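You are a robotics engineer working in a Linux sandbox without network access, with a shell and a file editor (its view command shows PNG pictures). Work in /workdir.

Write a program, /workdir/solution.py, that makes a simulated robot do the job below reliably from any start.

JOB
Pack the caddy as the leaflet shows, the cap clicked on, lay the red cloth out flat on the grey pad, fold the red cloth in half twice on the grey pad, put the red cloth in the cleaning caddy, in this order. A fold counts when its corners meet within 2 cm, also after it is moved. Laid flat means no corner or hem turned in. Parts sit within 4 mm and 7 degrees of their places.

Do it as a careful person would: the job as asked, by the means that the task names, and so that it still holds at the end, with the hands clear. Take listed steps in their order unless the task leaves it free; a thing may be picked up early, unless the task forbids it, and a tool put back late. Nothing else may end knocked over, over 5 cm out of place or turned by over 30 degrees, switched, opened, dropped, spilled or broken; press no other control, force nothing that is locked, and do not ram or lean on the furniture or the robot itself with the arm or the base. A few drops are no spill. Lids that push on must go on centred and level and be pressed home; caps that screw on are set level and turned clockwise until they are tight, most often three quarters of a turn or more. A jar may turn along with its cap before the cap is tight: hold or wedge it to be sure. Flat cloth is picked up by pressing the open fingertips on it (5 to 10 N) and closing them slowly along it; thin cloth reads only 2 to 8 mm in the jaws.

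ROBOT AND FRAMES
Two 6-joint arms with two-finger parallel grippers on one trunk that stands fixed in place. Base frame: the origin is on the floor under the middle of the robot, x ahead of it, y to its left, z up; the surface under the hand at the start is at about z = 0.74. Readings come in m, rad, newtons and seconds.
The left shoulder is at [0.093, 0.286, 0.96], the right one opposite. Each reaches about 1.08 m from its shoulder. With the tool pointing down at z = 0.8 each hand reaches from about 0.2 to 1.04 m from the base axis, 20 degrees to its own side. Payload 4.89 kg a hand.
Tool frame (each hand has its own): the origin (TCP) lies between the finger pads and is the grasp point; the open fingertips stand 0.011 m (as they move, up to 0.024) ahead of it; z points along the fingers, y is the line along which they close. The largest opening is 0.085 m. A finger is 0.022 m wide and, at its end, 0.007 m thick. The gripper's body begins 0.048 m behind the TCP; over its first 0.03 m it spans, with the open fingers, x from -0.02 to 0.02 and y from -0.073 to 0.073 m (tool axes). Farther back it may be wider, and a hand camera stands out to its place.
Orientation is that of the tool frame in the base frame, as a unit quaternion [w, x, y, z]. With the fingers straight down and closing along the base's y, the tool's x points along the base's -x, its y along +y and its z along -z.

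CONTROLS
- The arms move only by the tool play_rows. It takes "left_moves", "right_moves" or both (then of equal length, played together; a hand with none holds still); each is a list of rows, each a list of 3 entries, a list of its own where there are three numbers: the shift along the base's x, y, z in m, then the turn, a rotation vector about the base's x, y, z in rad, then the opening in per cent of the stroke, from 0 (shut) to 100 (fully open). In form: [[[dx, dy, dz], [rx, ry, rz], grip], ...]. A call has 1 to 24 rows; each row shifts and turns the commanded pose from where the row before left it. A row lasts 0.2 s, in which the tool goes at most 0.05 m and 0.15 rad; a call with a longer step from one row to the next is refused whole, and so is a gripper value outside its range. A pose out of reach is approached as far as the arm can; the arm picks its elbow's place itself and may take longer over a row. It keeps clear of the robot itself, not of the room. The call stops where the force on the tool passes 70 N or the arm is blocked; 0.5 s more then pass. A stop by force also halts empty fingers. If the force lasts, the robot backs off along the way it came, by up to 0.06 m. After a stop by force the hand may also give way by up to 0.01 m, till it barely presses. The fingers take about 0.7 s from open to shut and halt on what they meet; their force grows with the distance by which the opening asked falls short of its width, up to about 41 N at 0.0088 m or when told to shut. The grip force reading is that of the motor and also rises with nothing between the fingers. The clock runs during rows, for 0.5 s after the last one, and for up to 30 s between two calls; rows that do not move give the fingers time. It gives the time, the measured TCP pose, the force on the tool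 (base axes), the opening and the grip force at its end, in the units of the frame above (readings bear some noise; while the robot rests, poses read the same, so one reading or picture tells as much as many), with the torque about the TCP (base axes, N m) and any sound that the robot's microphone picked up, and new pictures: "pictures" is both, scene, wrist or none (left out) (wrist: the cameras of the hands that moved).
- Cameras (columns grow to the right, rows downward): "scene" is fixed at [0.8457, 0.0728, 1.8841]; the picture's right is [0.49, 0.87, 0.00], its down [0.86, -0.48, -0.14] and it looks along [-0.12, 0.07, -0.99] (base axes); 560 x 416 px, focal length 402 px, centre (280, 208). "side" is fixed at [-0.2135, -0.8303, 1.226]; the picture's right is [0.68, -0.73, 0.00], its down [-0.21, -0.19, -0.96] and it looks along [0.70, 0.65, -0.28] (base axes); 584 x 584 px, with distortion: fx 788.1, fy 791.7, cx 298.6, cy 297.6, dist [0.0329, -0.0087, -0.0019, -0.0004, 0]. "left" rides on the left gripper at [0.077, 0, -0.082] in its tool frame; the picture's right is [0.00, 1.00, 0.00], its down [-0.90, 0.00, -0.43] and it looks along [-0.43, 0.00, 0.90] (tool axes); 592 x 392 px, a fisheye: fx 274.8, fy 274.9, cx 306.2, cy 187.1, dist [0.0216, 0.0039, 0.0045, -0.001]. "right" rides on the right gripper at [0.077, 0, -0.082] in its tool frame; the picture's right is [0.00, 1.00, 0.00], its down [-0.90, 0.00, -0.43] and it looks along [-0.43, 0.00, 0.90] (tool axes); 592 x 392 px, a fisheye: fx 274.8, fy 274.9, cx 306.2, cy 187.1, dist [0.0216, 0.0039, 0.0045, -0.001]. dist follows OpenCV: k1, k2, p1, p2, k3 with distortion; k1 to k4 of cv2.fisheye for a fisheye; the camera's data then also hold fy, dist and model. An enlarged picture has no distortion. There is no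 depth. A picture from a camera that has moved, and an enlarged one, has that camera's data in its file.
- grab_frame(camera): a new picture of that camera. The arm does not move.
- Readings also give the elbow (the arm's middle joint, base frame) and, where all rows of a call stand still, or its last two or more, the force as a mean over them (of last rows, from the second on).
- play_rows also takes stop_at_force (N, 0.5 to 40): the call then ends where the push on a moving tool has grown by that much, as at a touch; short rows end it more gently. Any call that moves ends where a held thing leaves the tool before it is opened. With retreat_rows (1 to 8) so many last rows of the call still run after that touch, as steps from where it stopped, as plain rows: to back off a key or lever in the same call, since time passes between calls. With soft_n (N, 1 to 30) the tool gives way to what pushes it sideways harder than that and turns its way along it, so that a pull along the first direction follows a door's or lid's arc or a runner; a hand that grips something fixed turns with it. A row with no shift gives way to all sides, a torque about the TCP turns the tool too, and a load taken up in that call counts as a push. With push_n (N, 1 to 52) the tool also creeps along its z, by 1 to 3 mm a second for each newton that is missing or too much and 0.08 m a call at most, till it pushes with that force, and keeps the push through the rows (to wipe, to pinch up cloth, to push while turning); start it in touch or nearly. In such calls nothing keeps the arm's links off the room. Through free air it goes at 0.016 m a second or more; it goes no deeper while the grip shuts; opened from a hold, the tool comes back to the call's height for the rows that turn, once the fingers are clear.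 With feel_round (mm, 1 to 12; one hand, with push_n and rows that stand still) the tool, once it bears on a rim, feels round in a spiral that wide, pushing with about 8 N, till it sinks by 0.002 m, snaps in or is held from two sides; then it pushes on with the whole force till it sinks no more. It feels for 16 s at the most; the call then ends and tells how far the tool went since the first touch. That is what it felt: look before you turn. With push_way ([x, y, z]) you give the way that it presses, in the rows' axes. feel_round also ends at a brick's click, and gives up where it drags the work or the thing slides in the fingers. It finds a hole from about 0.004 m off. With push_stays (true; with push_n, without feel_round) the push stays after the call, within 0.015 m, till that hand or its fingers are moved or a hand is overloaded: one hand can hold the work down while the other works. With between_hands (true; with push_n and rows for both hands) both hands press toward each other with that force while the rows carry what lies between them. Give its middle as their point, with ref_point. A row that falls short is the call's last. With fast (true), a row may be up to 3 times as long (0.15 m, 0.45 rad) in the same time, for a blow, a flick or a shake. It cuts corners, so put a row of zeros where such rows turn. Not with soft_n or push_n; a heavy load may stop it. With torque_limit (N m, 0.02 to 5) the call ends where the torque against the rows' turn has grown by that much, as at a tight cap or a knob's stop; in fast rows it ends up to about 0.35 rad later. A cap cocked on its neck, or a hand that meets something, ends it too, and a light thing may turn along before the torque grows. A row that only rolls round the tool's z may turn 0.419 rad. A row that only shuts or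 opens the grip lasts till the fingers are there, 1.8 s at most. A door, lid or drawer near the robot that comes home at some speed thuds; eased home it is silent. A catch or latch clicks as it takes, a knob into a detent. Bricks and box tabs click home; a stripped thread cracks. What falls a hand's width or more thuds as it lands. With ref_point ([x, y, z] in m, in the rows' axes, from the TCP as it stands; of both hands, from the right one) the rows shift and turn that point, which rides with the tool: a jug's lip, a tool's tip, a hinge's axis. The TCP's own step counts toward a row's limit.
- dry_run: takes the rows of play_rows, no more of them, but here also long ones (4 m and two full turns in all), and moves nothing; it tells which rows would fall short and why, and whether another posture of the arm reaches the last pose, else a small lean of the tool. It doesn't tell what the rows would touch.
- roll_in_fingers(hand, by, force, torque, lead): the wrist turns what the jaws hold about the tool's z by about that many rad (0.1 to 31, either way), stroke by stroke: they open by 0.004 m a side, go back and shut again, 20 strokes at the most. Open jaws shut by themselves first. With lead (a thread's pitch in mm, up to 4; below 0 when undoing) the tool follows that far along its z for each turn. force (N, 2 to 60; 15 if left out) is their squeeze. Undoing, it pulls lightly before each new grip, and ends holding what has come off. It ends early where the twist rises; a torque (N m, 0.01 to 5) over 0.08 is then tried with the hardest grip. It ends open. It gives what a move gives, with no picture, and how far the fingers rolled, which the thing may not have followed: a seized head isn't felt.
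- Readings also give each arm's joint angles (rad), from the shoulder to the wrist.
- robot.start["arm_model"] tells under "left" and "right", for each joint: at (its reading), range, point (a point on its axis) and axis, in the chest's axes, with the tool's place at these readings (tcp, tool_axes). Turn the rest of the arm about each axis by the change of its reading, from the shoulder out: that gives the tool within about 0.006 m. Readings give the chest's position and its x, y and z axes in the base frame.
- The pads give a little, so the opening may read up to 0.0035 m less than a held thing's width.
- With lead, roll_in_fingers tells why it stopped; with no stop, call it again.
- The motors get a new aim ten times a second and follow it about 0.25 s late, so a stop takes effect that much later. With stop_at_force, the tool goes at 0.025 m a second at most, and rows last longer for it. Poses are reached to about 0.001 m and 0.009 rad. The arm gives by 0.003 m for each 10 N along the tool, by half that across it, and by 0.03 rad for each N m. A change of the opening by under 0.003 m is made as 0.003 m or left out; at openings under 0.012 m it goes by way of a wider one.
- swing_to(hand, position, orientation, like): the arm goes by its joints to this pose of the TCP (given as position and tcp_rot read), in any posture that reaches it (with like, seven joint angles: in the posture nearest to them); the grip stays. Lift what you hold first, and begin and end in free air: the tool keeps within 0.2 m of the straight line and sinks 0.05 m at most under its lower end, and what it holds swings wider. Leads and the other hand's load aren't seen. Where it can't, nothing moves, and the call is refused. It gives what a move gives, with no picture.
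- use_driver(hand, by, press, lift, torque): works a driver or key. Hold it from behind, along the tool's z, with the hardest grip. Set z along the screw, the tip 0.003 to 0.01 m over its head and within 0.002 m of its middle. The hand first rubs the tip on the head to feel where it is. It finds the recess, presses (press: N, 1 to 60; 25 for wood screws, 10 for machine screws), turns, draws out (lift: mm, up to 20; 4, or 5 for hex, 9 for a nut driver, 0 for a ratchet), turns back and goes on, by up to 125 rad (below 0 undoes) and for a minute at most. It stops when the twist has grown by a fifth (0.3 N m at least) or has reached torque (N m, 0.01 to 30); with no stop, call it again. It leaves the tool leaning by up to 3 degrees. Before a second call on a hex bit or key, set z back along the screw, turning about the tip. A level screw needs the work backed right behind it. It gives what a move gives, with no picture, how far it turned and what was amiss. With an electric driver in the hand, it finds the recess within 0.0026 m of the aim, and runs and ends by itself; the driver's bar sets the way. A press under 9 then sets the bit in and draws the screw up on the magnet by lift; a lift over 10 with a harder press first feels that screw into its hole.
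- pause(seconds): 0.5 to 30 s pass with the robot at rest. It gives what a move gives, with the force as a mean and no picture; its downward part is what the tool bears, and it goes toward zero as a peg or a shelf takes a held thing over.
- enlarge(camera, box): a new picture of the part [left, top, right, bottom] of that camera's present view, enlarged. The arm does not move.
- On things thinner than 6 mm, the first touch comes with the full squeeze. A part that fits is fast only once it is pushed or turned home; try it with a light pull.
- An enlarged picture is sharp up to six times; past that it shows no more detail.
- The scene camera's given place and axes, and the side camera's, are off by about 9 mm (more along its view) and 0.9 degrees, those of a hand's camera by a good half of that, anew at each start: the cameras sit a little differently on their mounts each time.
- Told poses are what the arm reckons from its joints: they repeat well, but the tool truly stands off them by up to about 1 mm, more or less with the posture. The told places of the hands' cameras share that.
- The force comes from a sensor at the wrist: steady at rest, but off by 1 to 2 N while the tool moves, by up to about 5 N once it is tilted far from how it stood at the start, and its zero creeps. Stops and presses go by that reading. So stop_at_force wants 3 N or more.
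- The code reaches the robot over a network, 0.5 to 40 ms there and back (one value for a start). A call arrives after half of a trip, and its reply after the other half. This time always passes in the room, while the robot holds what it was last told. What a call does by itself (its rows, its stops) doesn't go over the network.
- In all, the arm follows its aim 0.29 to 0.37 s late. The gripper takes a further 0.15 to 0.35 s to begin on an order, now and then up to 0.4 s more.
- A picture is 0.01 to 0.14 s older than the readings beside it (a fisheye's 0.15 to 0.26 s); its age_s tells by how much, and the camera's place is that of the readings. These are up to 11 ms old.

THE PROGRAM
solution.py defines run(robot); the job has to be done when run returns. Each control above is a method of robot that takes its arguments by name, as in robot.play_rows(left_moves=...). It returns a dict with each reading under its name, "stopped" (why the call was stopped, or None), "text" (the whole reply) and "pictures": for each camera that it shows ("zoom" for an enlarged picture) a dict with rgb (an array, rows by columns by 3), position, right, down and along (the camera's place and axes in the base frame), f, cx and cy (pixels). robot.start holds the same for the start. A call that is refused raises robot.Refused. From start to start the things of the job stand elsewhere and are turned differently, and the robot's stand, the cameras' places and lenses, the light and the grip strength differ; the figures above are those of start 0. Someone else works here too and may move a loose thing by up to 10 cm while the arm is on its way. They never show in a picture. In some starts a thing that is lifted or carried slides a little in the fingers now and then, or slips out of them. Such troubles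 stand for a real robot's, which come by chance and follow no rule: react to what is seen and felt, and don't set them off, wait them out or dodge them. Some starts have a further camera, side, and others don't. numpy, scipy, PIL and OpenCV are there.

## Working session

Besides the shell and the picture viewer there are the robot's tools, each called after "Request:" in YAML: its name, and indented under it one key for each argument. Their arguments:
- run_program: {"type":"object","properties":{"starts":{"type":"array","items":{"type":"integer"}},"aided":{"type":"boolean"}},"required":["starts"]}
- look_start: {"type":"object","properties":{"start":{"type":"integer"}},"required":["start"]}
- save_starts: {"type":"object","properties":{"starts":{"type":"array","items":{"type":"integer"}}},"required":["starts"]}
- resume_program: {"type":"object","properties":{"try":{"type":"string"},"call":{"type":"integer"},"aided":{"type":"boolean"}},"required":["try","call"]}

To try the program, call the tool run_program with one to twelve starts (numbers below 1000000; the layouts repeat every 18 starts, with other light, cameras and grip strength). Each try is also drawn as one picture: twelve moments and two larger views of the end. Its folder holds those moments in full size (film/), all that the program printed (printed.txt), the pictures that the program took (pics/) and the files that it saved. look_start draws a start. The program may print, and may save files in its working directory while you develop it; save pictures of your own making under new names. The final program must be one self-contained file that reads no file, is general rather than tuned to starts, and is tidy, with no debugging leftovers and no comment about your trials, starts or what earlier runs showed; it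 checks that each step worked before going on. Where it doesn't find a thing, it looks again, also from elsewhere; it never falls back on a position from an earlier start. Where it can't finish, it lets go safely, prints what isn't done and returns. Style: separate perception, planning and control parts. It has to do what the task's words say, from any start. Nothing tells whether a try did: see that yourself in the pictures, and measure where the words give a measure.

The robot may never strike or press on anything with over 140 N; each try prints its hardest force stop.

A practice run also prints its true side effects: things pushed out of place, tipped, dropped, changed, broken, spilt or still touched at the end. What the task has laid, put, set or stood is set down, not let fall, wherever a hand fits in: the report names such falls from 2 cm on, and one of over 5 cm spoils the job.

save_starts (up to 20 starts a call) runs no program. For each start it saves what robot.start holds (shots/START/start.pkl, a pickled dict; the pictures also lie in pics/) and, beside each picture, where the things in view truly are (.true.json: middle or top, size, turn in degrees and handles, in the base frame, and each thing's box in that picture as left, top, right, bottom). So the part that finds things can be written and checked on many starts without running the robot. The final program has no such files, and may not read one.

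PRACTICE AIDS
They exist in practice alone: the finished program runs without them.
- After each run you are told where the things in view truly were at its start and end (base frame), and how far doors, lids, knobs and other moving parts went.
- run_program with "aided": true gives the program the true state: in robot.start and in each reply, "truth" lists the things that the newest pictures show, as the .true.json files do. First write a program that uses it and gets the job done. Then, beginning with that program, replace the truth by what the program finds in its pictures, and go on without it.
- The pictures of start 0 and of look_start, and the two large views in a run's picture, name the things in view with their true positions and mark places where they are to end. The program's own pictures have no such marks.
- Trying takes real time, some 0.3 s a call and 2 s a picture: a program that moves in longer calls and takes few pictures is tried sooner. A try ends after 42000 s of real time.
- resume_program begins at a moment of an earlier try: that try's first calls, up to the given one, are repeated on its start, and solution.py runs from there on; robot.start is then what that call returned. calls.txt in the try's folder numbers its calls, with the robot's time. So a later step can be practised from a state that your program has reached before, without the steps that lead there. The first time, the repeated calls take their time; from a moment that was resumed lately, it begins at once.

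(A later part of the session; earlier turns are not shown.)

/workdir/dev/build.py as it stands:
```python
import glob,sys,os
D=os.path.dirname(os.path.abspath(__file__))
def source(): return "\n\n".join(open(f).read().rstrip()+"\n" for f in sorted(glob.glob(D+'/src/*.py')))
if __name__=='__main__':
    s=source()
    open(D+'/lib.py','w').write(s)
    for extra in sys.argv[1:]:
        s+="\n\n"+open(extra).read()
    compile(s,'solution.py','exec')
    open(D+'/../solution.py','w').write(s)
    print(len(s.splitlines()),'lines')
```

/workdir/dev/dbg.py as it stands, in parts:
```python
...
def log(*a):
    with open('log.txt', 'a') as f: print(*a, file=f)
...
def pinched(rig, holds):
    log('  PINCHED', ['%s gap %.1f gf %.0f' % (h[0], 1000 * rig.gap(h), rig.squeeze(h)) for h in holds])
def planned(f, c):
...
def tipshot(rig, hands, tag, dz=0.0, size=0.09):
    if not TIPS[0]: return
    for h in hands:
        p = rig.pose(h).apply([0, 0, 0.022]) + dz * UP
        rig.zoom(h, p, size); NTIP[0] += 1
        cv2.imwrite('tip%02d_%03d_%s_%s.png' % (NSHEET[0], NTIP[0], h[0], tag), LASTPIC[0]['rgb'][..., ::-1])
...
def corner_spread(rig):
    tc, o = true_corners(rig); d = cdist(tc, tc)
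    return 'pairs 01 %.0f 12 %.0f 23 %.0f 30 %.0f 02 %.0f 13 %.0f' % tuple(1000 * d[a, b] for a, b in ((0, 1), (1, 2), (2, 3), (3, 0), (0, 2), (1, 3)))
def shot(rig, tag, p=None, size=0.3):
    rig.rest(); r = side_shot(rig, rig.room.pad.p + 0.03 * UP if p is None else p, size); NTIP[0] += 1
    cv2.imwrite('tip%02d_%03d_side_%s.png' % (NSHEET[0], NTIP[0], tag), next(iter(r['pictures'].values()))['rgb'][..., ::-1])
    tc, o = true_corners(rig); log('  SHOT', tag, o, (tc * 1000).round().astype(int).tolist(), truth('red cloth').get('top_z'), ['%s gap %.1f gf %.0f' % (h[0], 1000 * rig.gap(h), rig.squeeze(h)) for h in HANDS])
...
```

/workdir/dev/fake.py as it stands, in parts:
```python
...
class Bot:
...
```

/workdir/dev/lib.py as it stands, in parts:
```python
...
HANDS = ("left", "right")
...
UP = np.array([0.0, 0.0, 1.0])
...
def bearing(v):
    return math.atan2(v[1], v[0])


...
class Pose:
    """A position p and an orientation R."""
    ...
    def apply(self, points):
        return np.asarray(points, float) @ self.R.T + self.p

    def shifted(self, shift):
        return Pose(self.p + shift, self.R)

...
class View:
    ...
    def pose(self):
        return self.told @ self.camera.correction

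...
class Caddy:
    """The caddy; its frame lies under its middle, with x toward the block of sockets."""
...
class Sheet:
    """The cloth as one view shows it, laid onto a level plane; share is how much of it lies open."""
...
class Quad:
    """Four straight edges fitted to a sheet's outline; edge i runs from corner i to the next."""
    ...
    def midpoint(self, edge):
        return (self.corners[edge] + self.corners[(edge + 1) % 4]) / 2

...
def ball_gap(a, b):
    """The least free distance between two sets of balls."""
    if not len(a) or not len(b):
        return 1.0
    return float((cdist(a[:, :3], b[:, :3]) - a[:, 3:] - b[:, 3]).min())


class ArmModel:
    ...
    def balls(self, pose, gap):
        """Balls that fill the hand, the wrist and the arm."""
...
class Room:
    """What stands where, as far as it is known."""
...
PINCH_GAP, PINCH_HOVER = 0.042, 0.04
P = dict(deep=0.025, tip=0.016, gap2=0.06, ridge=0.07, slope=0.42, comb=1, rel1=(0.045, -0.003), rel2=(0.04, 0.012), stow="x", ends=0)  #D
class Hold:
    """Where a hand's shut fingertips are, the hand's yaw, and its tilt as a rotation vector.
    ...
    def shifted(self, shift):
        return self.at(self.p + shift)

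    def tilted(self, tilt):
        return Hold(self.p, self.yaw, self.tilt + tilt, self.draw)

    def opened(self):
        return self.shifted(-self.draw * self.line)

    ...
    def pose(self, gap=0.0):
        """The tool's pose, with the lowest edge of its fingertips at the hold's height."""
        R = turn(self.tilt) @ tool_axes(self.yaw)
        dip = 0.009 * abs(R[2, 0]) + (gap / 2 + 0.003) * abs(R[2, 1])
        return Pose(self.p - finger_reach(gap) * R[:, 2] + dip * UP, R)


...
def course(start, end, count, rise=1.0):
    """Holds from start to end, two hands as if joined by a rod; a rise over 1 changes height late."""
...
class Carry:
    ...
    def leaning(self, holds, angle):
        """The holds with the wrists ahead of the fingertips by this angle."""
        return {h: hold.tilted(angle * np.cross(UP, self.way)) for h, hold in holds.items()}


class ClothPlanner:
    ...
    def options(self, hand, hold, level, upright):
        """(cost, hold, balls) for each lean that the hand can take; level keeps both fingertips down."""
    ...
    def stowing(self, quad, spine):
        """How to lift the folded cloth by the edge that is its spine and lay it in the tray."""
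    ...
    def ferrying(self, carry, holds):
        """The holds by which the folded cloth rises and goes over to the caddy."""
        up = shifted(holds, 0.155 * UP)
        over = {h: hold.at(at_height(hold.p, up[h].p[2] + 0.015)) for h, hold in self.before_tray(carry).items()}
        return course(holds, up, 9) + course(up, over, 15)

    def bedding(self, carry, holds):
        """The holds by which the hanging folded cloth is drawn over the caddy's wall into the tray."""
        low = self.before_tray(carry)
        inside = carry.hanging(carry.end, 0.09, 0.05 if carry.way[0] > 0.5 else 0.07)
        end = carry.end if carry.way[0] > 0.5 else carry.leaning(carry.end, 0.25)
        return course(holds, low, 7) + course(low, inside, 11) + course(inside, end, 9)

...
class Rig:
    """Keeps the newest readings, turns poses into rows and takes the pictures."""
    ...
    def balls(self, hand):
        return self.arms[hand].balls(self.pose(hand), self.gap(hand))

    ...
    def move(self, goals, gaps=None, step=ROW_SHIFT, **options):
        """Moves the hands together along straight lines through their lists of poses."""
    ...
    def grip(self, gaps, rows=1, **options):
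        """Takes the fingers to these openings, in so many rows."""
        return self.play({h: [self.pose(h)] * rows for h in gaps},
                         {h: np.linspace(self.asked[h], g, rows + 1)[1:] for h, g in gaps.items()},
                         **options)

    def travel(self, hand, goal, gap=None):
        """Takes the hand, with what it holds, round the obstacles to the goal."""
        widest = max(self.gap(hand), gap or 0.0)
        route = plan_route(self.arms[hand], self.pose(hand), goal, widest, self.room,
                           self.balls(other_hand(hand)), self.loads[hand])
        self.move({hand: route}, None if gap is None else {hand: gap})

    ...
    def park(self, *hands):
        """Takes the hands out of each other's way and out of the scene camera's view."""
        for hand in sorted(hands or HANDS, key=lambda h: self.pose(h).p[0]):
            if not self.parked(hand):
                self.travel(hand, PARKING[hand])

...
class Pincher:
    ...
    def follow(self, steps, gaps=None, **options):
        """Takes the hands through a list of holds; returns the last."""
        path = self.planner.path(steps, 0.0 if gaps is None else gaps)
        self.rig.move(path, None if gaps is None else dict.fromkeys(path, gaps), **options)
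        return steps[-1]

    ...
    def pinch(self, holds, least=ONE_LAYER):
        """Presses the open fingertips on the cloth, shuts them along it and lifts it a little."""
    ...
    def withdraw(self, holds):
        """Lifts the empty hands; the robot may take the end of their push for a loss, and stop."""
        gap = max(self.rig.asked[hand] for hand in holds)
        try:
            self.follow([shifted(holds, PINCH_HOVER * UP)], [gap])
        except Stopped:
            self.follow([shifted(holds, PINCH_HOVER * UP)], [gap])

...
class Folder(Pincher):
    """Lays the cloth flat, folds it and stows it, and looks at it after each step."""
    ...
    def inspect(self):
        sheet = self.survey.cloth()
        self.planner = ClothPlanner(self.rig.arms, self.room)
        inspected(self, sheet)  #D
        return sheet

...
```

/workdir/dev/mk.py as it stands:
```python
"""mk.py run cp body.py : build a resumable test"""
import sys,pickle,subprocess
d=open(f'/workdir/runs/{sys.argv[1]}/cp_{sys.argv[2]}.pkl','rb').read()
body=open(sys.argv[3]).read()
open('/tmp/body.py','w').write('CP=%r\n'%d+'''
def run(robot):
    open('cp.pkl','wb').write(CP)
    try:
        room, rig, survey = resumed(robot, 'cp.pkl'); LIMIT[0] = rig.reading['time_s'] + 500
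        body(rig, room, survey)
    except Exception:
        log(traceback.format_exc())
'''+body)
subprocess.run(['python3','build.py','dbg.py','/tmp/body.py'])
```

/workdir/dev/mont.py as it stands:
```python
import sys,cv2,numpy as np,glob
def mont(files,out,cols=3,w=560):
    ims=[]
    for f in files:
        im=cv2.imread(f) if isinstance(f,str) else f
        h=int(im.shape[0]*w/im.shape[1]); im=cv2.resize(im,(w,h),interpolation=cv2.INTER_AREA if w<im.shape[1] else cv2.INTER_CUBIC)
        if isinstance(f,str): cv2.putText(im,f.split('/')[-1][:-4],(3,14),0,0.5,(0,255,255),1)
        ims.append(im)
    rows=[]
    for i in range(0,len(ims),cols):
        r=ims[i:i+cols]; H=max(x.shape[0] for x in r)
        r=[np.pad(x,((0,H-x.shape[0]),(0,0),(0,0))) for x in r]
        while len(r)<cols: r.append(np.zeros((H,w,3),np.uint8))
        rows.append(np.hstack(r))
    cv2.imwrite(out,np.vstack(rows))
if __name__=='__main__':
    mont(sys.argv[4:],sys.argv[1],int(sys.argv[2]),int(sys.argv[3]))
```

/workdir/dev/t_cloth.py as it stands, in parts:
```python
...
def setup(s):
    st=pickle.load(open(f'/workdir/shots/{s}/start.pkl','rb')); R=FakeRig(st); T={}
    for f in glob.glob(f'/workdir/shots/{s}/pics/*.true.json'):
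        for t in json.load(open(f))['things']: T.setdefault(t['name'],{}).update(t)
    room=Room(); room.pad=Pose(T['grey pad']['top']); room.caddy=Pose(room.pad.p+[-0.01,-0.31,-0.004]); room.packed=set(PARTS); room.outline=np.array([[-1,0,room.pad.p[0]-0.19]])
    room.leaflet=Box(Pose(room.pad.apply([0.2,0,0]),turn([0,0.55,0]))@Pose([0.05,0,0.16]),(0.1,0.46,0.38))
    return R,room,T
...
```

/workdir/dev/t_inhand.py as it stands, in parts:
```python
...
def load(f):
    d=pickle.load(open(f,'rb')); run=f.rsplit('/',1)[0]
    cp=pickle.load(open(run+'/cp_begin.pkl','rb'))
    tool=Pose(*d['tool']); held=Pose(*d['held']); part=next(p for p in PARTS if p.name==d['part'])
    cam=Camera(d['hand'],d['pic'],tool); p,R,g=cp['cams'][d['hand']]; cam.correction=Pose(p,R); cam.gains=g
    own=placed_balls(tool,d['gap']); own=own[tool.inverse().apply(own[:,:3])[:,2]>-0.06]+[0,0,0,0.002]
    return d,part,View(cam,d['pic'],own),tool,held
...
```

```bash
cd /workdir/runs; ls 031_start9 | tr '\n' ' '; sed -n 296,330p 031_start9/calls.txt | cut -c1-200; cd ../dev; cat src/72_survey.py | sed -n 1,269p | grep -n "def " ; grep -n "class Caddy" -A28 src/30_fixtures.py
```

```text
calls.txt cp_begin.pkl cp_bottle.pkl cp_brush.pkl cp_cap.pkl cp_eraser.pkl cp_flat.pkl cp_fold1.pkl cp_fold2.pkl film film.png log.txt pics printed.txt sheet01.pkl sheet01.png sheet02.png sheet03.pkl sheet03.png sheet04.png sheet05.pkl sheet05.png sheet06.pkl sheet06.png sheet07.pkl sheet07.png sheet08.pkl sheet08.png sheet09.pkl sheet09.png sheet10.pkl sheet10.png sheet11.pkl sheet11.png sheet12.png sheet13.pkl sheet13.png sheet14.png sheet15.pkl sheet15.png sheet16.png solution.py tip06_001_side_up.png tip06_002_side_comb.png tip06_003_side_down.png tip07_004_l_open.png tip07_005_side_up.png tip07_006_side_comb.png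 tip07_007_side_down.png tip08_008_side_ferry.png tip08_009_side_down.png tip09_010_side_stowed.png 296 564.3 s play_rows
297 565.3 s pause
298 565.3 s enlarge
299 567.9 s play_rows
300 571.0 s play_rows
301 576.1 s play_rows
302 577.2 s pause
303 577.2 s enlarge
304 580.8 s play_rows
305 581.8 s pause
306 581.8 s enlarge
307 585.1 s play_rows
308 586.1 s pause
309 586.1 s enlarge
310 589.0 s play_rows
311 591.0 s play_rows
312 592.0 s play_rows
313 596.5 s play_rows
314 600.9 s play_rows
315 601.9 s pause
316 602.0 s grab_frame
317 602.5 s enlarge
318 602.6 s enlarge
319 608.0 s play_rows
320 610.1 s play_rows
321 612.0 s play_rows
322 615.3 s play_rows
323 616.9 s play_rows
324 622.6 s play_rows
325 623.6 s pause
326 623.6 s enlarge
327 623.7 s enlarge
328 629.3 s play_rows
329 630.6 s play_rows
330 631.7 s pause
11:    def __init__(self, rig, room):
16:    def begin(self):
42:    def touch_pad(self):
53:    def pad_views(self, hand, side):
66:    def screened(self, view, without=None):
69:    def overview(self):
99:    def cloth(self):
113:    def cloth_middle(self):
119:    def spot(self, part, view, least):
129:    def peer(self, hand, point, distance, **choices):
138:    def find(self, part):
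161:    def close_up(self, hand, part, pose):
164:    def check_loose(self, hand, part):
186:    def in_hand(self, hand):
198:    def check_cap(self):
218:    def check_caddy(self, hand, point):
237:    def track_caddy(self, screen):
251:    def check_seat(self, part):
83:class Caddy:
84-    """The caddy; its frame lies under its middle, with x toward the block of sockets."""
85-
86-    SIZE, BLOCK, HEIGHT = (0.28, 0.224), 0.07, 0.042
87-    WALL, WALL_HEIGHT, FLOOR, SOCKET_DEPTH = 0.007, 0.028, 0.006, 0.034
88-    TRAY_MIDDLE = np.array([-0.031, 0.0, FLOOR])
89-    ROUND_SOCKET = np.array([0.105, 0.068, HEIGHT])
90-    WIDE_SOCKET = np.array([0.105, -0.003, HEIGHT])
91-    SMALL_SOCKET = np.array([0.105, -0.072, HEIGHT])
92-
93-    @classmethod
94-    def edges(cls, eye):
95-        edges = (Edges.ring(cls.ROUND_SOCKET, 0.022, BRIGHT, inward=True)
96-                 + Edges.frame(cls.WIDE_SOCKET, (0.047, 0.027), BRIGHT, 0.003, inward=True)
97-                 + Edges.frame(cls.SMALL_SOCKET, (0.018, 0.018), BRIGHT, 0.002, inward=True))
98-        top = Edges.frame(np.array([0.105, 0.0, cls.HEIGHT]), (cls.BLOCK, cls.SIZE[1]), WOODEN)
99-        top = top.only((top.outward[:, 0] > -0.5) & (((eye - top.points) * top.outward).sum(1) < 0))
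100-        foot = Edges.frame(np.zeros(3), cls.SIZE, WOODEN, 0.008)
101-        return edges + top + foot.only(((eye - foot.points) * foot.outward).sum(1) > 0.02)
102-
103-    @classmethod
104-    def spot(cls, view, table):
105-        plan = Plan(at_height(WORK_AREA[0], table + 0.025), WORK_AREA[1], 0.005)
106-        colours = Colours(plan.picture(view))
107-        score, pose = best_rectangle(plan, colours.wood, ~colours.wood, cls.SIZE,
108-                                     np.radians(np.arange(-90, 90, 4)))
109-        if score < 0.65:
110-            return None
111-        guesses = [Pose(at_height(pose.p, table), pose.R @ turn(UP * a)) for a in (0, math.pi)]
```

```bash
cd /workdir; python3 dev/mont.py v/a.png 4 480 runs/031_start9/tip07_00[4-7]*.png runs/031_start9/sheet08.png runs/031_start12/tip*_down.png runs/031_start1/tip*ferry.png; sed -n 95,118p dev/src/72_survey.py; sed -n 237,250p dev/src/72_survey.py; grep -A3 "^SHEET 8" runs/031_start9/log.txt | cut -c1-250
```

```text
                    break
        room.heap = spot_heap(scene.behind(room.part_boxes()), room.table, room.outline)
        told(self)  #D

    def cloth(self):
        """Finds the caddy and the cloth, and takes the cloth's shape from an enlarged view."""
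        rig, room = self.rig, self.room
        for _ in range(3):
            self.overview()
            if room.heap:
                middle = at_height(room.heap.pose.p, room.level_at(room.heap.pose.p) + 0.002)
                size = max(2 * np.linalg.norm(room.heap.half[:2]) + 0.06, 0.3)
                sheet = Sheet(rig.zoom("scene", middle, size).behind(room.part_boxes() + [room.leaflet]),
                              middle, size + 0.04, room.outline)
                if sheet.share:
                    return sheet
        raise Trouble("the cloth is not to be seen")

    def cloth_middle(self):
        """The middle of what the scene camera sees of the cloth past the hands; None if it sees none."""
        room = self.room
        heap = spot_heap(self.rig.look("scene").behind(room.part_boxes()), room.table, room.outline)
        return heap and heap.pose.p

    def track_caddy(self, screen):
        """Looks past the hands and a screen at the caddy; returns how its tray has shifted."""
        rig, room = self.rig, self.room
        before, screens = room.caddy, room.part_boxes() + [screen]
        pose, share = Caddy.refine(before, [rig.zoom("scene", before.p, 0.42).behind(screens)], 0.01)
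        log("  tracked", round(share, 2), caddy_off(rig, pose))  #D
        if share < FAIR_FIT:
            guess = Caddy.spot(rig.look("scene"), room.table) or before
            pose, share = Caddy.refine(guess, [rig.zoom("scene", guess.p, 0.42).behind([screen])], 0.02)
            log("  tracked anew", round(share, 2), caddy_off(rig, pose))  #D
        if share > FAIR_FIT:
            room.caddy = pose
        return room.caddy.apply(Caddy.TRAY_MIDDLE) - before.apply(Caddy.TRAY_MIDDLE)

SHEET 8  area 0.259 true 0.26 [[694, 66, 745], [689, 63, 745], [687, 62, 746], [694, 65, 754]] hems ['153/148', '150/133', '148/131', '145/119'] t602 real 2816
  QUAD [[814, -101], [839, 44], [688, 66], [666, -82]] len [147. 153. 150. 150.] blunt [3. 1. 4. 3.] dents [2. 2. 3. 2.] bulge 2
FOLD 2 None pairs 01 6 12 2 23 11 30 9 02 8 13 10
CHECKPOINT fold2 t 601.9 pics 75 real 2816
```

View /workdir/v/a.png

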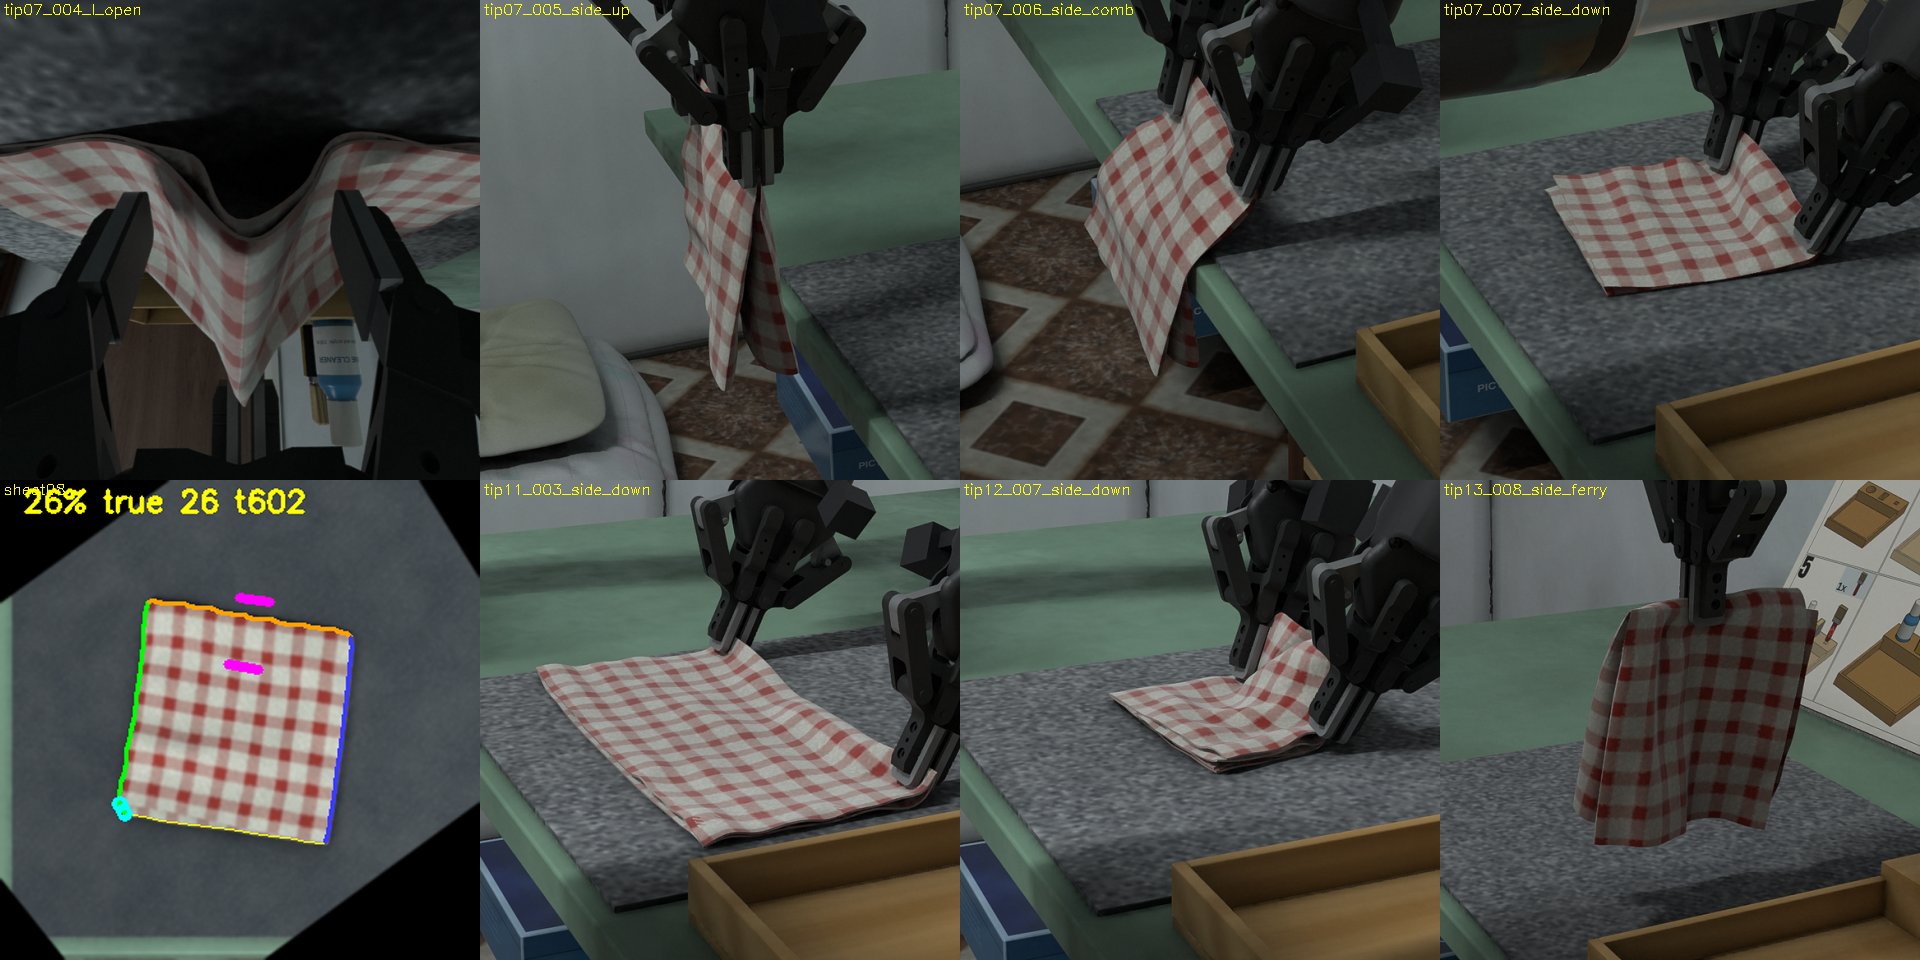

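```bash
cd /workdir/dev; sed -i "s/LIMIT\[0\] = rig.reading\['time_s'\] + 500/LIMIT[0] = 1e9/" mk.py
cat > b_x1.py <<'EOF'
X = dict(a=0.05, inset=0.006, h=0.085, back=0.03, inw=0.02, lean=0.5, slope=0.3, nipz=0.02, nipback=0.018, way="x")
def body(rig, room, survey):
    f = Folder(rig, room, survey)
    quad = Quad(f.inspect()); spine = 0; pl = f.planner
    out, mid = quad.outs[spine], quad.midpoint(spine); side = np.cross(UP, out)
    log('X', X, mid, out)
    lead = Hold(mid + X['a'] * side - X['inset'] * out, bearing(out))
    lead.draw = -PINCH_GAP / 2; lead.p += lead.draw * lead.line
    lead = pl.options('left', lead, True, 3.0)[0][1]; log('lead', lead.p, lead.tilt)
    second = Hold(mid - 0.004 * side - X['nipback'] * out + X['nipz'] * UP, bearing(out) + math.pi / 2, X['slope'] * np.cross(UP, -side))
    rig.travel('right', second.shifted(0.09 * UP - 0.09 * side).pose(), 0.06)
    held = f.pinch({'left': lead}, 0.0025)
    tipshot(rig, ['left'], 'lead', 0, 0.14)
    up = {'left': lead.opened().shifted(X['h'] * UP - X['back'] * out - X['inw'] * side).tilted(X['lean'] * np.cross(UP, side) - lead.tilt)}
    f.carry(course(held, up, 12))
    shot(rig, 'lifted', mid + 0.03 * UP - 0.04 * out)
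    nip = second.pose(); axis = nip.R[:, 2]
    log('ball gap', ball_gap(rig.balls('left'), rig.arms['right'].balls(nip, 0.06)))
    rig.move({'right': nip.shifted(-0.06 * axis)}, step=0.02)
    tipshot(rig, ['right'], 'before', -0.03, 0.2)
    rig.move({'right': nip}, step=0.01)
    tipshot(rig, ['right'], 'open', 0, 0.14)
    rig.grip({'right': 0.0}); pinched(rig, HANDS)
    tipshot(rig, ['right'], 'shut', 0, 0.14)
    shot(rig, 'nipped', mid + 0.03 * UP - 0.04 * out)
    rig.grip({'left': 0.025})
    q = rig.pose('left'); rig.move({'left': q.shifted(-0.06 * q.R[:, 2])}, step=0.015); rig.park('left')
    hang = {'right': second.shifted(0.16 * UP - 0.03 * out).tilted(-second.tilt)}
    f.carry(course({'right': second}, hang, 12))
    shot(rig, 'hang', rig.pose('right').p - 0.08 * UP)
    P['stow'] = X['way']
    carry = pl.stowing(quad, spine); planned(f, carry)
    holds = f.carry(pl.ferrying(carry, {'right': hang['right'].shifted(-0.155 * UP)})[9:])
    shot(rig, "ferry", rig.pose("right").p - 0.08 * UP)
    steps = pl.bedding(carry, holds)
    f.carry(steps[:13]); shot(rig, 'comb', rig.pose('right').p - 0.04 * UP)
    holds = f.carry(steps[13:] + course(carry.end, carry.leaning(carry.end, 0.3), 3))
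    shot(rig, "down", room.caddy.apply(Caddy.TRAY_MIDDLE))
    rig.grip({'right': 0.022})
    f.withdraw(f.follow(course(holds, shifted(holds, 0.02 * carry.way + 0.015 * UP), 6), [0.022] * 6))
    f.inspect(); shot(rig, "stowed", room.caddy.apply(Caddy.TRAY_MIDDLE))
    log("STOWED", corner_spread(rig))
EOF
python3 mk.py 031_start9 fold2 b_x1.py; cat fake.py | head -80
```

```text
3083 lines
"""dry test of the cloth control with a kinematic stand-in robot"""
import sys; sys.path.insert(0,'/workdir'); import os; os.makedirs('/tmp/fk',exist_ok=True)
import t_cloth, solution as s, numpy as np, pickle, copy
from scipy.spatial.transform import Rotation
D=t_cloth.D; os.chdir('/tmp/fk'); open('log.txt','w')
class Bot:
    def __init__(b,st): b.start=st; b.r={k:copy.deepcopy(v) for k,v in st.items()}; b.r['stopped']=None; b.r['text']=''; b.rows=0
    def play_rows(b,**k):
        for h in s.HANDS:
            rows=k.get(h+'_moves',[]); assert len(rows)<=24
            for i,(d,r,g) in enumerate(rows):
                assert np.linalg.norm(d)<=0.05 and np.linalg.norm(r)<=0.15 and 0<=g<=100,(d,r,g)
                b.r[h+'_position']=(np.array(b.r[h+'_position'])+d).tolist(); w,x,y,z=b.r[h+'_tcp_rot']
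                x,y,z,w=(Rotation.from_rotvec(r)*Rotation.from_quat([x,y,z,w])).as_quat(); b.r[h+'_tcp_rot']=[w,x,y,z]; b.r[h+'_finger_gap']=max(g*0.00085,0.004)
            if rows: b.r[h+'_wrist_force']=[0,0,k.get('push_n',0)]; n=len(rows)
        b.r['time_s']+=0.2*n+0.5
        if k.get('stop_at_force')==3.0 and abs(b.r['left_position'][1]-b.r['right_position'][1])>0.22: return dict(b.r,stopped='as much as was asked')
        return dict(b.r)
    def pause(b,seconds): return dict(b.r)
s.TIPS[0]=False; s.hung=lambda *a:0; s.corners_now=lambda *a:0; s.shot=lambda *a:0; s.checkpoint=lambda *a:0; s.corner_spread=lambda *a:0; s.LIMIT[0]=1e9
for n in map(int,sys.argv[1:]):
    R,room,T=t_cloth.setup(n); r2=s.Room(); r2.pad=s.Pose(room.pad.p); r2.caddy=s.Pose(room.caddy.p); r2.packed=set(s.PARTS); r2.leaflet=room.leaflet; r2.outline=np.array([[-1,0,room.pad.p[0]-0.19]])
    bot=Bot(pickle.load(open(f'/workdir/shots/{n}/start.pkl','rb'))); rig=s.Rig(bot,r2); f=s.Folder(rig,r2,None); rig.move(s.PARKING); m=r2.pad.p+[0,0.01,0.002]
    def tr(tag,fn):
        t=bot.r['time_s']
        try: fn(); rig.park()
        except s.Trouble as e:
            import traceback; print(n,tag,'TROUBLE',e,[(x.name,x.line[:50]) for x in traceback.extract_tb(e.__traceback__)][2:5]); f.free_hands()
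        return '%s %.0f'%(tag,bot.r['time_s']-t)
    out=[]
    def Q(m,a,b,yaw=0):
        q=t_cloth.Q(m,a,b,yaw); S=s.Sheet.__new__(s.Sheet); c=q.corners; S.outline=np.vstack([np.linspace(c[i],c[(i+1)%4],100) for i in range(4)]); S.depth=lambda p: np.ones(len(p)); S.share=0.25; q.sheet=S; q.flaw=lambda f:None; return q
    import glob
    f.inspect=lambda: Q(m,.2,.2).sheet
    class Sv: track_caddy=staticmethod(lambda b: np.zeros(3)); cloth_middle=staticmethod(lambda: m)
    f.survey=Sv; RQ=s.Quad if 'RQ' not in globals() else RQ
    if os.environ.get('SPREAD'):
      s.Quad=lambda sh: Q(m+[-0.09,0.02,0],.2,.296,0.05)
      for fn in ['027_start0/sheet01','027_start0/sheet03','027_start4/sheet01','027_start4/sheet03','027_start4/sheet05','027_start4/sheet08','026_start0/sheet05','027_start8/sheet01','027_start8/sheet03']:
        S=t_cloth.rebuild(pickle.load(open(f'/workdir/runs/{fn}.pkl','rb'))); S.__class__=s.Sheet; S=t_cloth.moved(S,(np.array(T['red cloth']['centre']) if fn.endswith('01') else m+[-0.05,0.05,0])-S.outline.mean(0)); g=s.opening_grabs(S,None,None)
        out.append(tr(fn[8:]+str([len(x.places) for x in g]),lambda: out.append(next((i for i,x in enumerate(g) if f.open_out(x)),'NO WAY'))))
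      for e in range(4): out.append(tr('slide%d'%e,lambda: f.slide(Q(m-0.06*s.heading(e*np.pi/2),.296,.296,0.05),e)))
    s.Quad=lambda sh: Q(m,.148,.148)
    for comb in (1,0):
        s.P['comb']=comb; out.append(tr('f1/%d'%comb,lambda: f.fold(Q(m,.296,.296))))
    out.append(tr('f2 turn',lambda: f.fold(Q(m+[-0.035,0,0],.148,.296),0))); out.append(tr('f2 straight',lambda: f.fold(Q(m,.296,.148),3)))
    f.inspect=lambda: Q(r2.caddy.apply(s.Caddy.TRAY_MIDDLE),.15,.15).sheet
    for k in 'xy':
      s.P['stow']=k; out.append(tr('stow'+k,lambda: f.stow(Q(m+[-0.035,0,0],.148,.148),0)))
    print(n,out)
```

```bash
cd /workdir/dev; cat > fakebody.py <<'EOF'
"""fakebody.py start x y yaw : dry run of body() with a folded quad"""
import sys
args=sys.argv[1:]; sys.argv=sys.argv[:1]
from fake import *
n=int(args[0]); R,room,T=t_cloth.setup(n); r2=s.Room(); r2.pad=s.Pose(room.pad.p); r2.caddy=s.Pose(room.caddy.p); r2.packed=set(s.PARTS); r2.leaflet=room.leaflet; r2.outline=np.array([[-1,0,room.pad.p[0]-0.19]])
bot=Bot(pickle.load(open(f'/workdir/shots/{n}/start.pkl','rb'))); rig=s.Rig(bot,r2); rig.move(s.PARKING)
def Q(m,a,b,yaw=0):
    q=t_cloth.Q(m,a,b,yaw); S=s.Sheet.__new__(s.Sheet); c=q.corners; S.outline=np.vstack([np.linspace(c[i],c[(i+1)%4],100) for i in range(4)]); S.depth=lambda p: np.ones(len(p)); S.share=0.25; q.sheet=S; q.flaw=lambda f:None; return q
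q=Q(np.array([float(args[1]),float(args[2]),0.746]),.15,.15,float(args[3]))
s.Quad=lambda sh:q; s.Folder.inspect=lambda f:q.sheet; s.tipshot=lambda *a:0
class Sv: track_caddy=staticmethod(lambda b: np.zeros(3))
s.body(rig,r2,Sv); print(open('log.txt').read())
EOF
python3 fakebody.py 9 0.752 -0.018 -0.16 | cut -c1-200
```

```text
Traceback (most recent call last):
  File "/workdir/dev/fakebody.py", line 12, in <module>
    s.body(rig,r2,Sv); print(open('log.txt').read())
    ~~~~~~^^^^^^^^^^^
  File "/workdir/solution.py", line 3078, in body
    holds = f.carry(steps[13:] + course(carry.end, carry.leaning(carry.end, 0.3), 3))
  File "/workdir/solution.py", line 2582, in carry
    holds = self.follow(steps, **options)
  File "/workdir/solution.py", line 2576, in follow
    path = self.planner.path(steps, 0.0 if gaps is None else gaps)
  File "/workdir/solution.py", line 1916, in path
    poses = [self.poses(holds, gap) for holds, gap in zip(steps, np.broadcast_to(gaps, len(steps)))]
             ~~~~~~~~~~^^^^^^^^^^^^
  File "/workdir/solution.py", line 1912, in poses
    raise Trouble("the hands have no room to carry the cloth")
solution.Trouble: the hands have no room to carry the cloth
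```

```bash
cd /workdir/dev; sed -i 's/way="x")/way="y")/; s/steps\[13:\] + course(carry.end, carry.leaning(carry.end, 0.3), 3)/steps[13:] + course(steps[-1], carry.leaning(carry.end, 0.5), 3)/' b_x1.py; python3 mk.py 031_start9 fold2 b_x1.py; python3 fakebody.py 9 0.752 -0.018 -0.16 | cut -c1-200
```

```text
3083 lines
    t2.1 8  l [0.45 0.5  1.05] gap 85.0 gf 0 F [0 0 0] r [ 0.45 -0.5   1.05] gap 85.0 gf 0 F [0 0 0]  
X {'a': 0.05, 'inset': 0.006, 'h': 0.085, 'back': 0.03, 'inw': 0.02, 'lean': 0.5, 'slope': 0.3, 'nipz': 0.02, 'nipback': 0.018, 'way': 'y'} [ 0.826  -0.0299  0.746 ] [ 0.9872 -0.1593  0.    ]
lead [ 0.8247 -0.0004  0.746 ] [-0. -0.  0.]
    t5.6 15  r [ 0.7922 -0.1269  0.8816] gap 60.0 gf 0 F [0 0 0]  
    t9.7 18  l [0.8281 0.0204 0.8076] gap 42.0 gf 0 F [0 0 0]  
    t11.0 4 {'stop_at_force': 5.0} l [0.8281 0.0204 0.7736] gap 42.0 gf 0 F [0 0 0]  
    t12.7 6 {'push_n': 7.0} l [0.8281 0.0204 0.7736] gap 42.0 gf 0 F [0. 0. 7.]  
  press left F 7.0 off -0 z 0.7520
    t15.8 13  l [ 0.8247 -0.0004  0.7752] gap 4.0 gf 0 F [0 0 0]  
    t17.1 4  l [ 0.8247 -0.0004  0.7932] gap 4.0 gf 0 F [0 0 0]  
  PINCHED ['l gap 4.0 gf 0']
    t20.0 12  l [0.7971 0.0168 0.8535] gap 4.0 gf 0 F [0 0 0]  
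ball gap 0.004990912035378065
    t21.3 4  r [ 0.8037 -0.0555  0.8489] gap 60.0 gf 0 F [0 0 0]  
    t23.0 6  r [ 0.8065 -0.038   0.7916] gap 60.0 gf 0 F [0 0 0]  
    t23.7 1  r [ 0.8065 -0.038   0.7916] gap 4.0 gf 0 F [0 0 0]  
  PINCHED ['l gap 4.0 gf 0', 'r gap 4.0 gf 0']
    t24.4 1  l [0.7971 0.0168 0.8535] gap 25.0 gf 0 F [0 0 0]  
    t25.7 4  l [0.8017 0.0452 0.9062] gap 25.0 gf 0 F [0 0 0]  
    t29.4 16  l [0.45 0.5  1.05] gap 25.0 gf 0 F [0 0 0]  
    t32.3 12  r [ 0.778  -0.0263  0.95  ] gap 4.0 gf 0 F [0 0 0]  
  PLAN cost 0.0 way [ 0. -1.  0.]  r [ 0.793 -0.025  0.746] yaw 1.41 lean 0.08 draw 21 -> [ 0.739 -0.374  0.754] swing -1.41 lean 0.00
    t35.8 15  r [ 0.739 -0.167  0.965] gap 4.0 gf 0 F [0 0 0]  
    t38.9 13  r [ 0.739  -0.2308  0.873 ] gap 4.0 gf 0 F [0 0 0]  
    t42.8 17  r [ 0.739  -0.3855  0.7765] gap 4.0 gf 0 F [0 0 0]  
    t43.5 1  r [ 0.739  -0.3855  0.7765] gap 22.0 gf 0 F [0 0 0]  
    t45.2 6  r [ 0.739  -0.4053  0.7963] gap 22.0 gf 0 F [0 0 0]  
    t45.9 1  r [ 0.739  -0.4053  0.8363] gap 22.0 gf 0 F [0 0 0]  
STOWED 0
```

```bash
cd /workdir/dev; sed -i 's/slope=0.3,/slope=0.45,/; s/inw=0.02,/inw=0.014,/' b_x1.py; python3 mk.py 031_start9 fold2 b_x1.py; python3 fakebody.py 9 0.752 -0.018 -0.16 | grep -E "ball|STOW"
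```

```text
3083 lines
ball gap 0.02693119571212455
STOWED 0
```

Request:
resume_program:
  try: "031_start9"
  call: 315
  aided: true

```text
start 9: the program ran to its end; ended at 646 s after 33 calls; force stops 0; side effects: none; picture: runs/032_start9/film.png
truly, at the start (base frame, m): mister bottle middle [0.864, 0.343, 0.803], turned -60.0 degrees; felt eraser middle [0.842, 0.197, 0.782], turned 113.0 degrees; dusting brush middle [0.662, 0.276, 0.748], turned -7.0 degrees; mister cap middle [1.002, 0.327, 0.756], turned -127.0 degrees; red cloth middle [0.768, 0.305, 0.764], its own corners [[0.742, 0.409, 0.749], [0.796, 0.337, 0.746], [0.712, 0.2, 0.741], [0.725, 0.36, 0.756]], 24% lying open; grey pad top [0.78, -0.035, 0.744], turned -90.0 degrees; cleaning caddy top [0.739, -0.345, 0.746], turned -90.0 degrees; cleaning caddy middle [0.77, -0.345, 0.761], turned -90.0 degrees
truly, at the end (base frame, m): mister bottle middle [0.872, -0.279, 0.811], turned 175.0 degrees; felt eraser middle [0.87, -0.348, 0.79], turned 90.0 degrees; dusting brush middle [0.872, -0.418, 0.816], turned 90.0 degrees; mister cap middle [0.872, -0.279, 0.864], turned -122.0 degrees; red cloth middle [0.753, 0.021, 0.75], its own corners [[0.706, 0.092, 0.745], [0.691, 0.09, 0.745], [0.681, 0.087, 0.745], [0.684, 0.089, 0.75]], 26% lying open; grey pad top [0.78, -0.035, 0.744], turned -90.0 degrees; cleaning caddy top [0.734, -0.347, 0.746], turned -90.0 degrees; caddy leaflet middle [1.087, 0.028, 0.873], turned -84.0 degrees; cleaning caddy middle [0.766, -0.346, 0.761], turned -90.0 degrees
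```

```bash
cd /workdir/runs/032_start9; cut -c1-230 log.txt; ls; cd /workdir; python3 dev/mont.py v/a.png 4 480 runs/032_start9/tip*.png runs/032_start9/sheet0*.png
```

```text
overview caddy  heap (array([ 0.7542, -0.0193,  0.7697]), array([0.0743, 0.074 , 0.03  ]))
SHEET 1  area 0.259 true 0.26 [[694, 66, 745], [689, 63, 745], [687, 62, 746], [694, 65, 754]] hems ['153/148', '149/134', '149/131', '145/118'] t602 real 1958
  QUAD [[815, -101], [839, 44], [688, 66], [666, -82]] len [147. 153. 150. 150.] blunt [3. 1. 4. 3.] dents [2. 3. 3. 2.] bulge 2
X {'a': 0.05, 'inset': 0.006, 'h': 0.085, 'back': 0.03, 'inw': 0.014, 'lean': 0.5, 'slope': 0.45, 'nipz': 0.02, 'nipback': 0.018, 'way': 'y'} [ 0.8268 -0.0283  0.7457] [ 0.986  -0.1669  0.    ]
lead [0.8257 0.0013 0.7457] [-0. -0.  0.]
    t607.8 15  r [ 0.7923 -0.1288  0.8823] gap 60.5 gf 0 F [-1.3  0.   1.8]  
    t612.2 18  l [0.8283 0.0211 0.8069] gap 41.6 gf 0 F [ 1.2 -0.1 -0.9]  
    t614.3 4 {'stop_at_force': 5.0} l [0.8296 0.0219 0.7735] gap 41.6 gf 0 F [ 0.7 -0.1  0.4]  
    t616.2 6 {'push_n': 7.0} l [0.8304 0.0224 0.7693] gap 41.9 gf 1 F [ 0.3 -1.1  7.3]  
  press left F 7.3 off -8 z 0.7477
    t619.5 13  l [0.8278 0.0022 0.7707] gap 7.2 gf 12 F [1.9 1.6 5.1]  
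    t621.0 4  l [0.8261 0.0016 0.7853] gap 7.2 gf 12 F [ 0.7 -0.6 -1. ]  
  PINCHED ['l gap 7.2 gf 12']
    t625.2 12  l [0.7989 0.0247 0.8527] gap 6.8 gf 12 F [ 0.9 -1.9 -0.1]  
  SHOT lifted 0.17 [[740, 70, 745], [738, 68, 749], [736, 67, 752], [736, 70, 760]] 0.85 ['l gap 6.8 gf 11', 'r gap 60.5 gf 0']
ball gap 0.0257423523305715
    t627.9 4  r [ 0.8026 -0.0651  0.8456] gap 60.5 gf 0 F [-0.7 -0.3  1.8]  
    t631.1 7  r [ 0.8068 -0.0389  0.7906] gap 60.5 gf 0 F [-1.1 -0.2  2.3]  
    t634.0 1  r [ 0.8068 -0.0392  0.7905] gap 0.0 gf 17 F [-1.   0.2  1.8]  
  PINCHED ['l gap 6.8 gf 12', 'r gap 0.0 gf 17']
  SHOT nipped 0.15 [[741, 70, 745], [739, 68, 749], [737, 66, 752], [736, 70, 761]] 0.851 ['l gap 6.8 gf 11', 'r gap 0.0 gf 17']
    t637.5 1  l [0.7991 0.0247 0.8528] gap 25.2 gf 0 F [ 1.3 -1.7  0.2]  
    t639.2 5  l [0.8037 0.0522 0.9054] gap 25.2 gf 0 F [ 0.9 -1.4  0.9]  
    t643.1 16  l [0.4501 0.5004 1.0491] gap 24.8 gf 0 F [ 1.2 -0.5 -0.5]  
    t646.3 12  r [ 0.7789 -0.025   0.9496] gap 0.0 gf 17 F [ 0.1  0.2 -0.2]  
Traceback (most recent call last):
  File "solution.py", line 3039, in run
    body(rig, room, survey)
    ~~~~^^^^^^^^^^^^^^^^^^^
  File "solution.py", line 3070, in body
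    f.carry(course({'right': second}, hang, 12))
    ~~~~~~~^^^^^^^^^^^^^^^^^^^^^^^^^^^^^^^^^^^^^
  File "solution.py", line 2584, in carry
    raise Trouble("the cloth has slipped from the fingers")
<run_path>.Trouble: the cloth has slipped from the fingers

calls.txt
cp.pkl
film
film.png
log.txt
pics
printed.txt
sheet01.pkl
sheet01.png
solution.py
tip01_001_l_lead.png
tip01_002_side_lifted.png
tip01_003_r_before.png
tip01_004_r_open.png
tip01_005_r_shut.png
tip01_006_side_nipped.png
```

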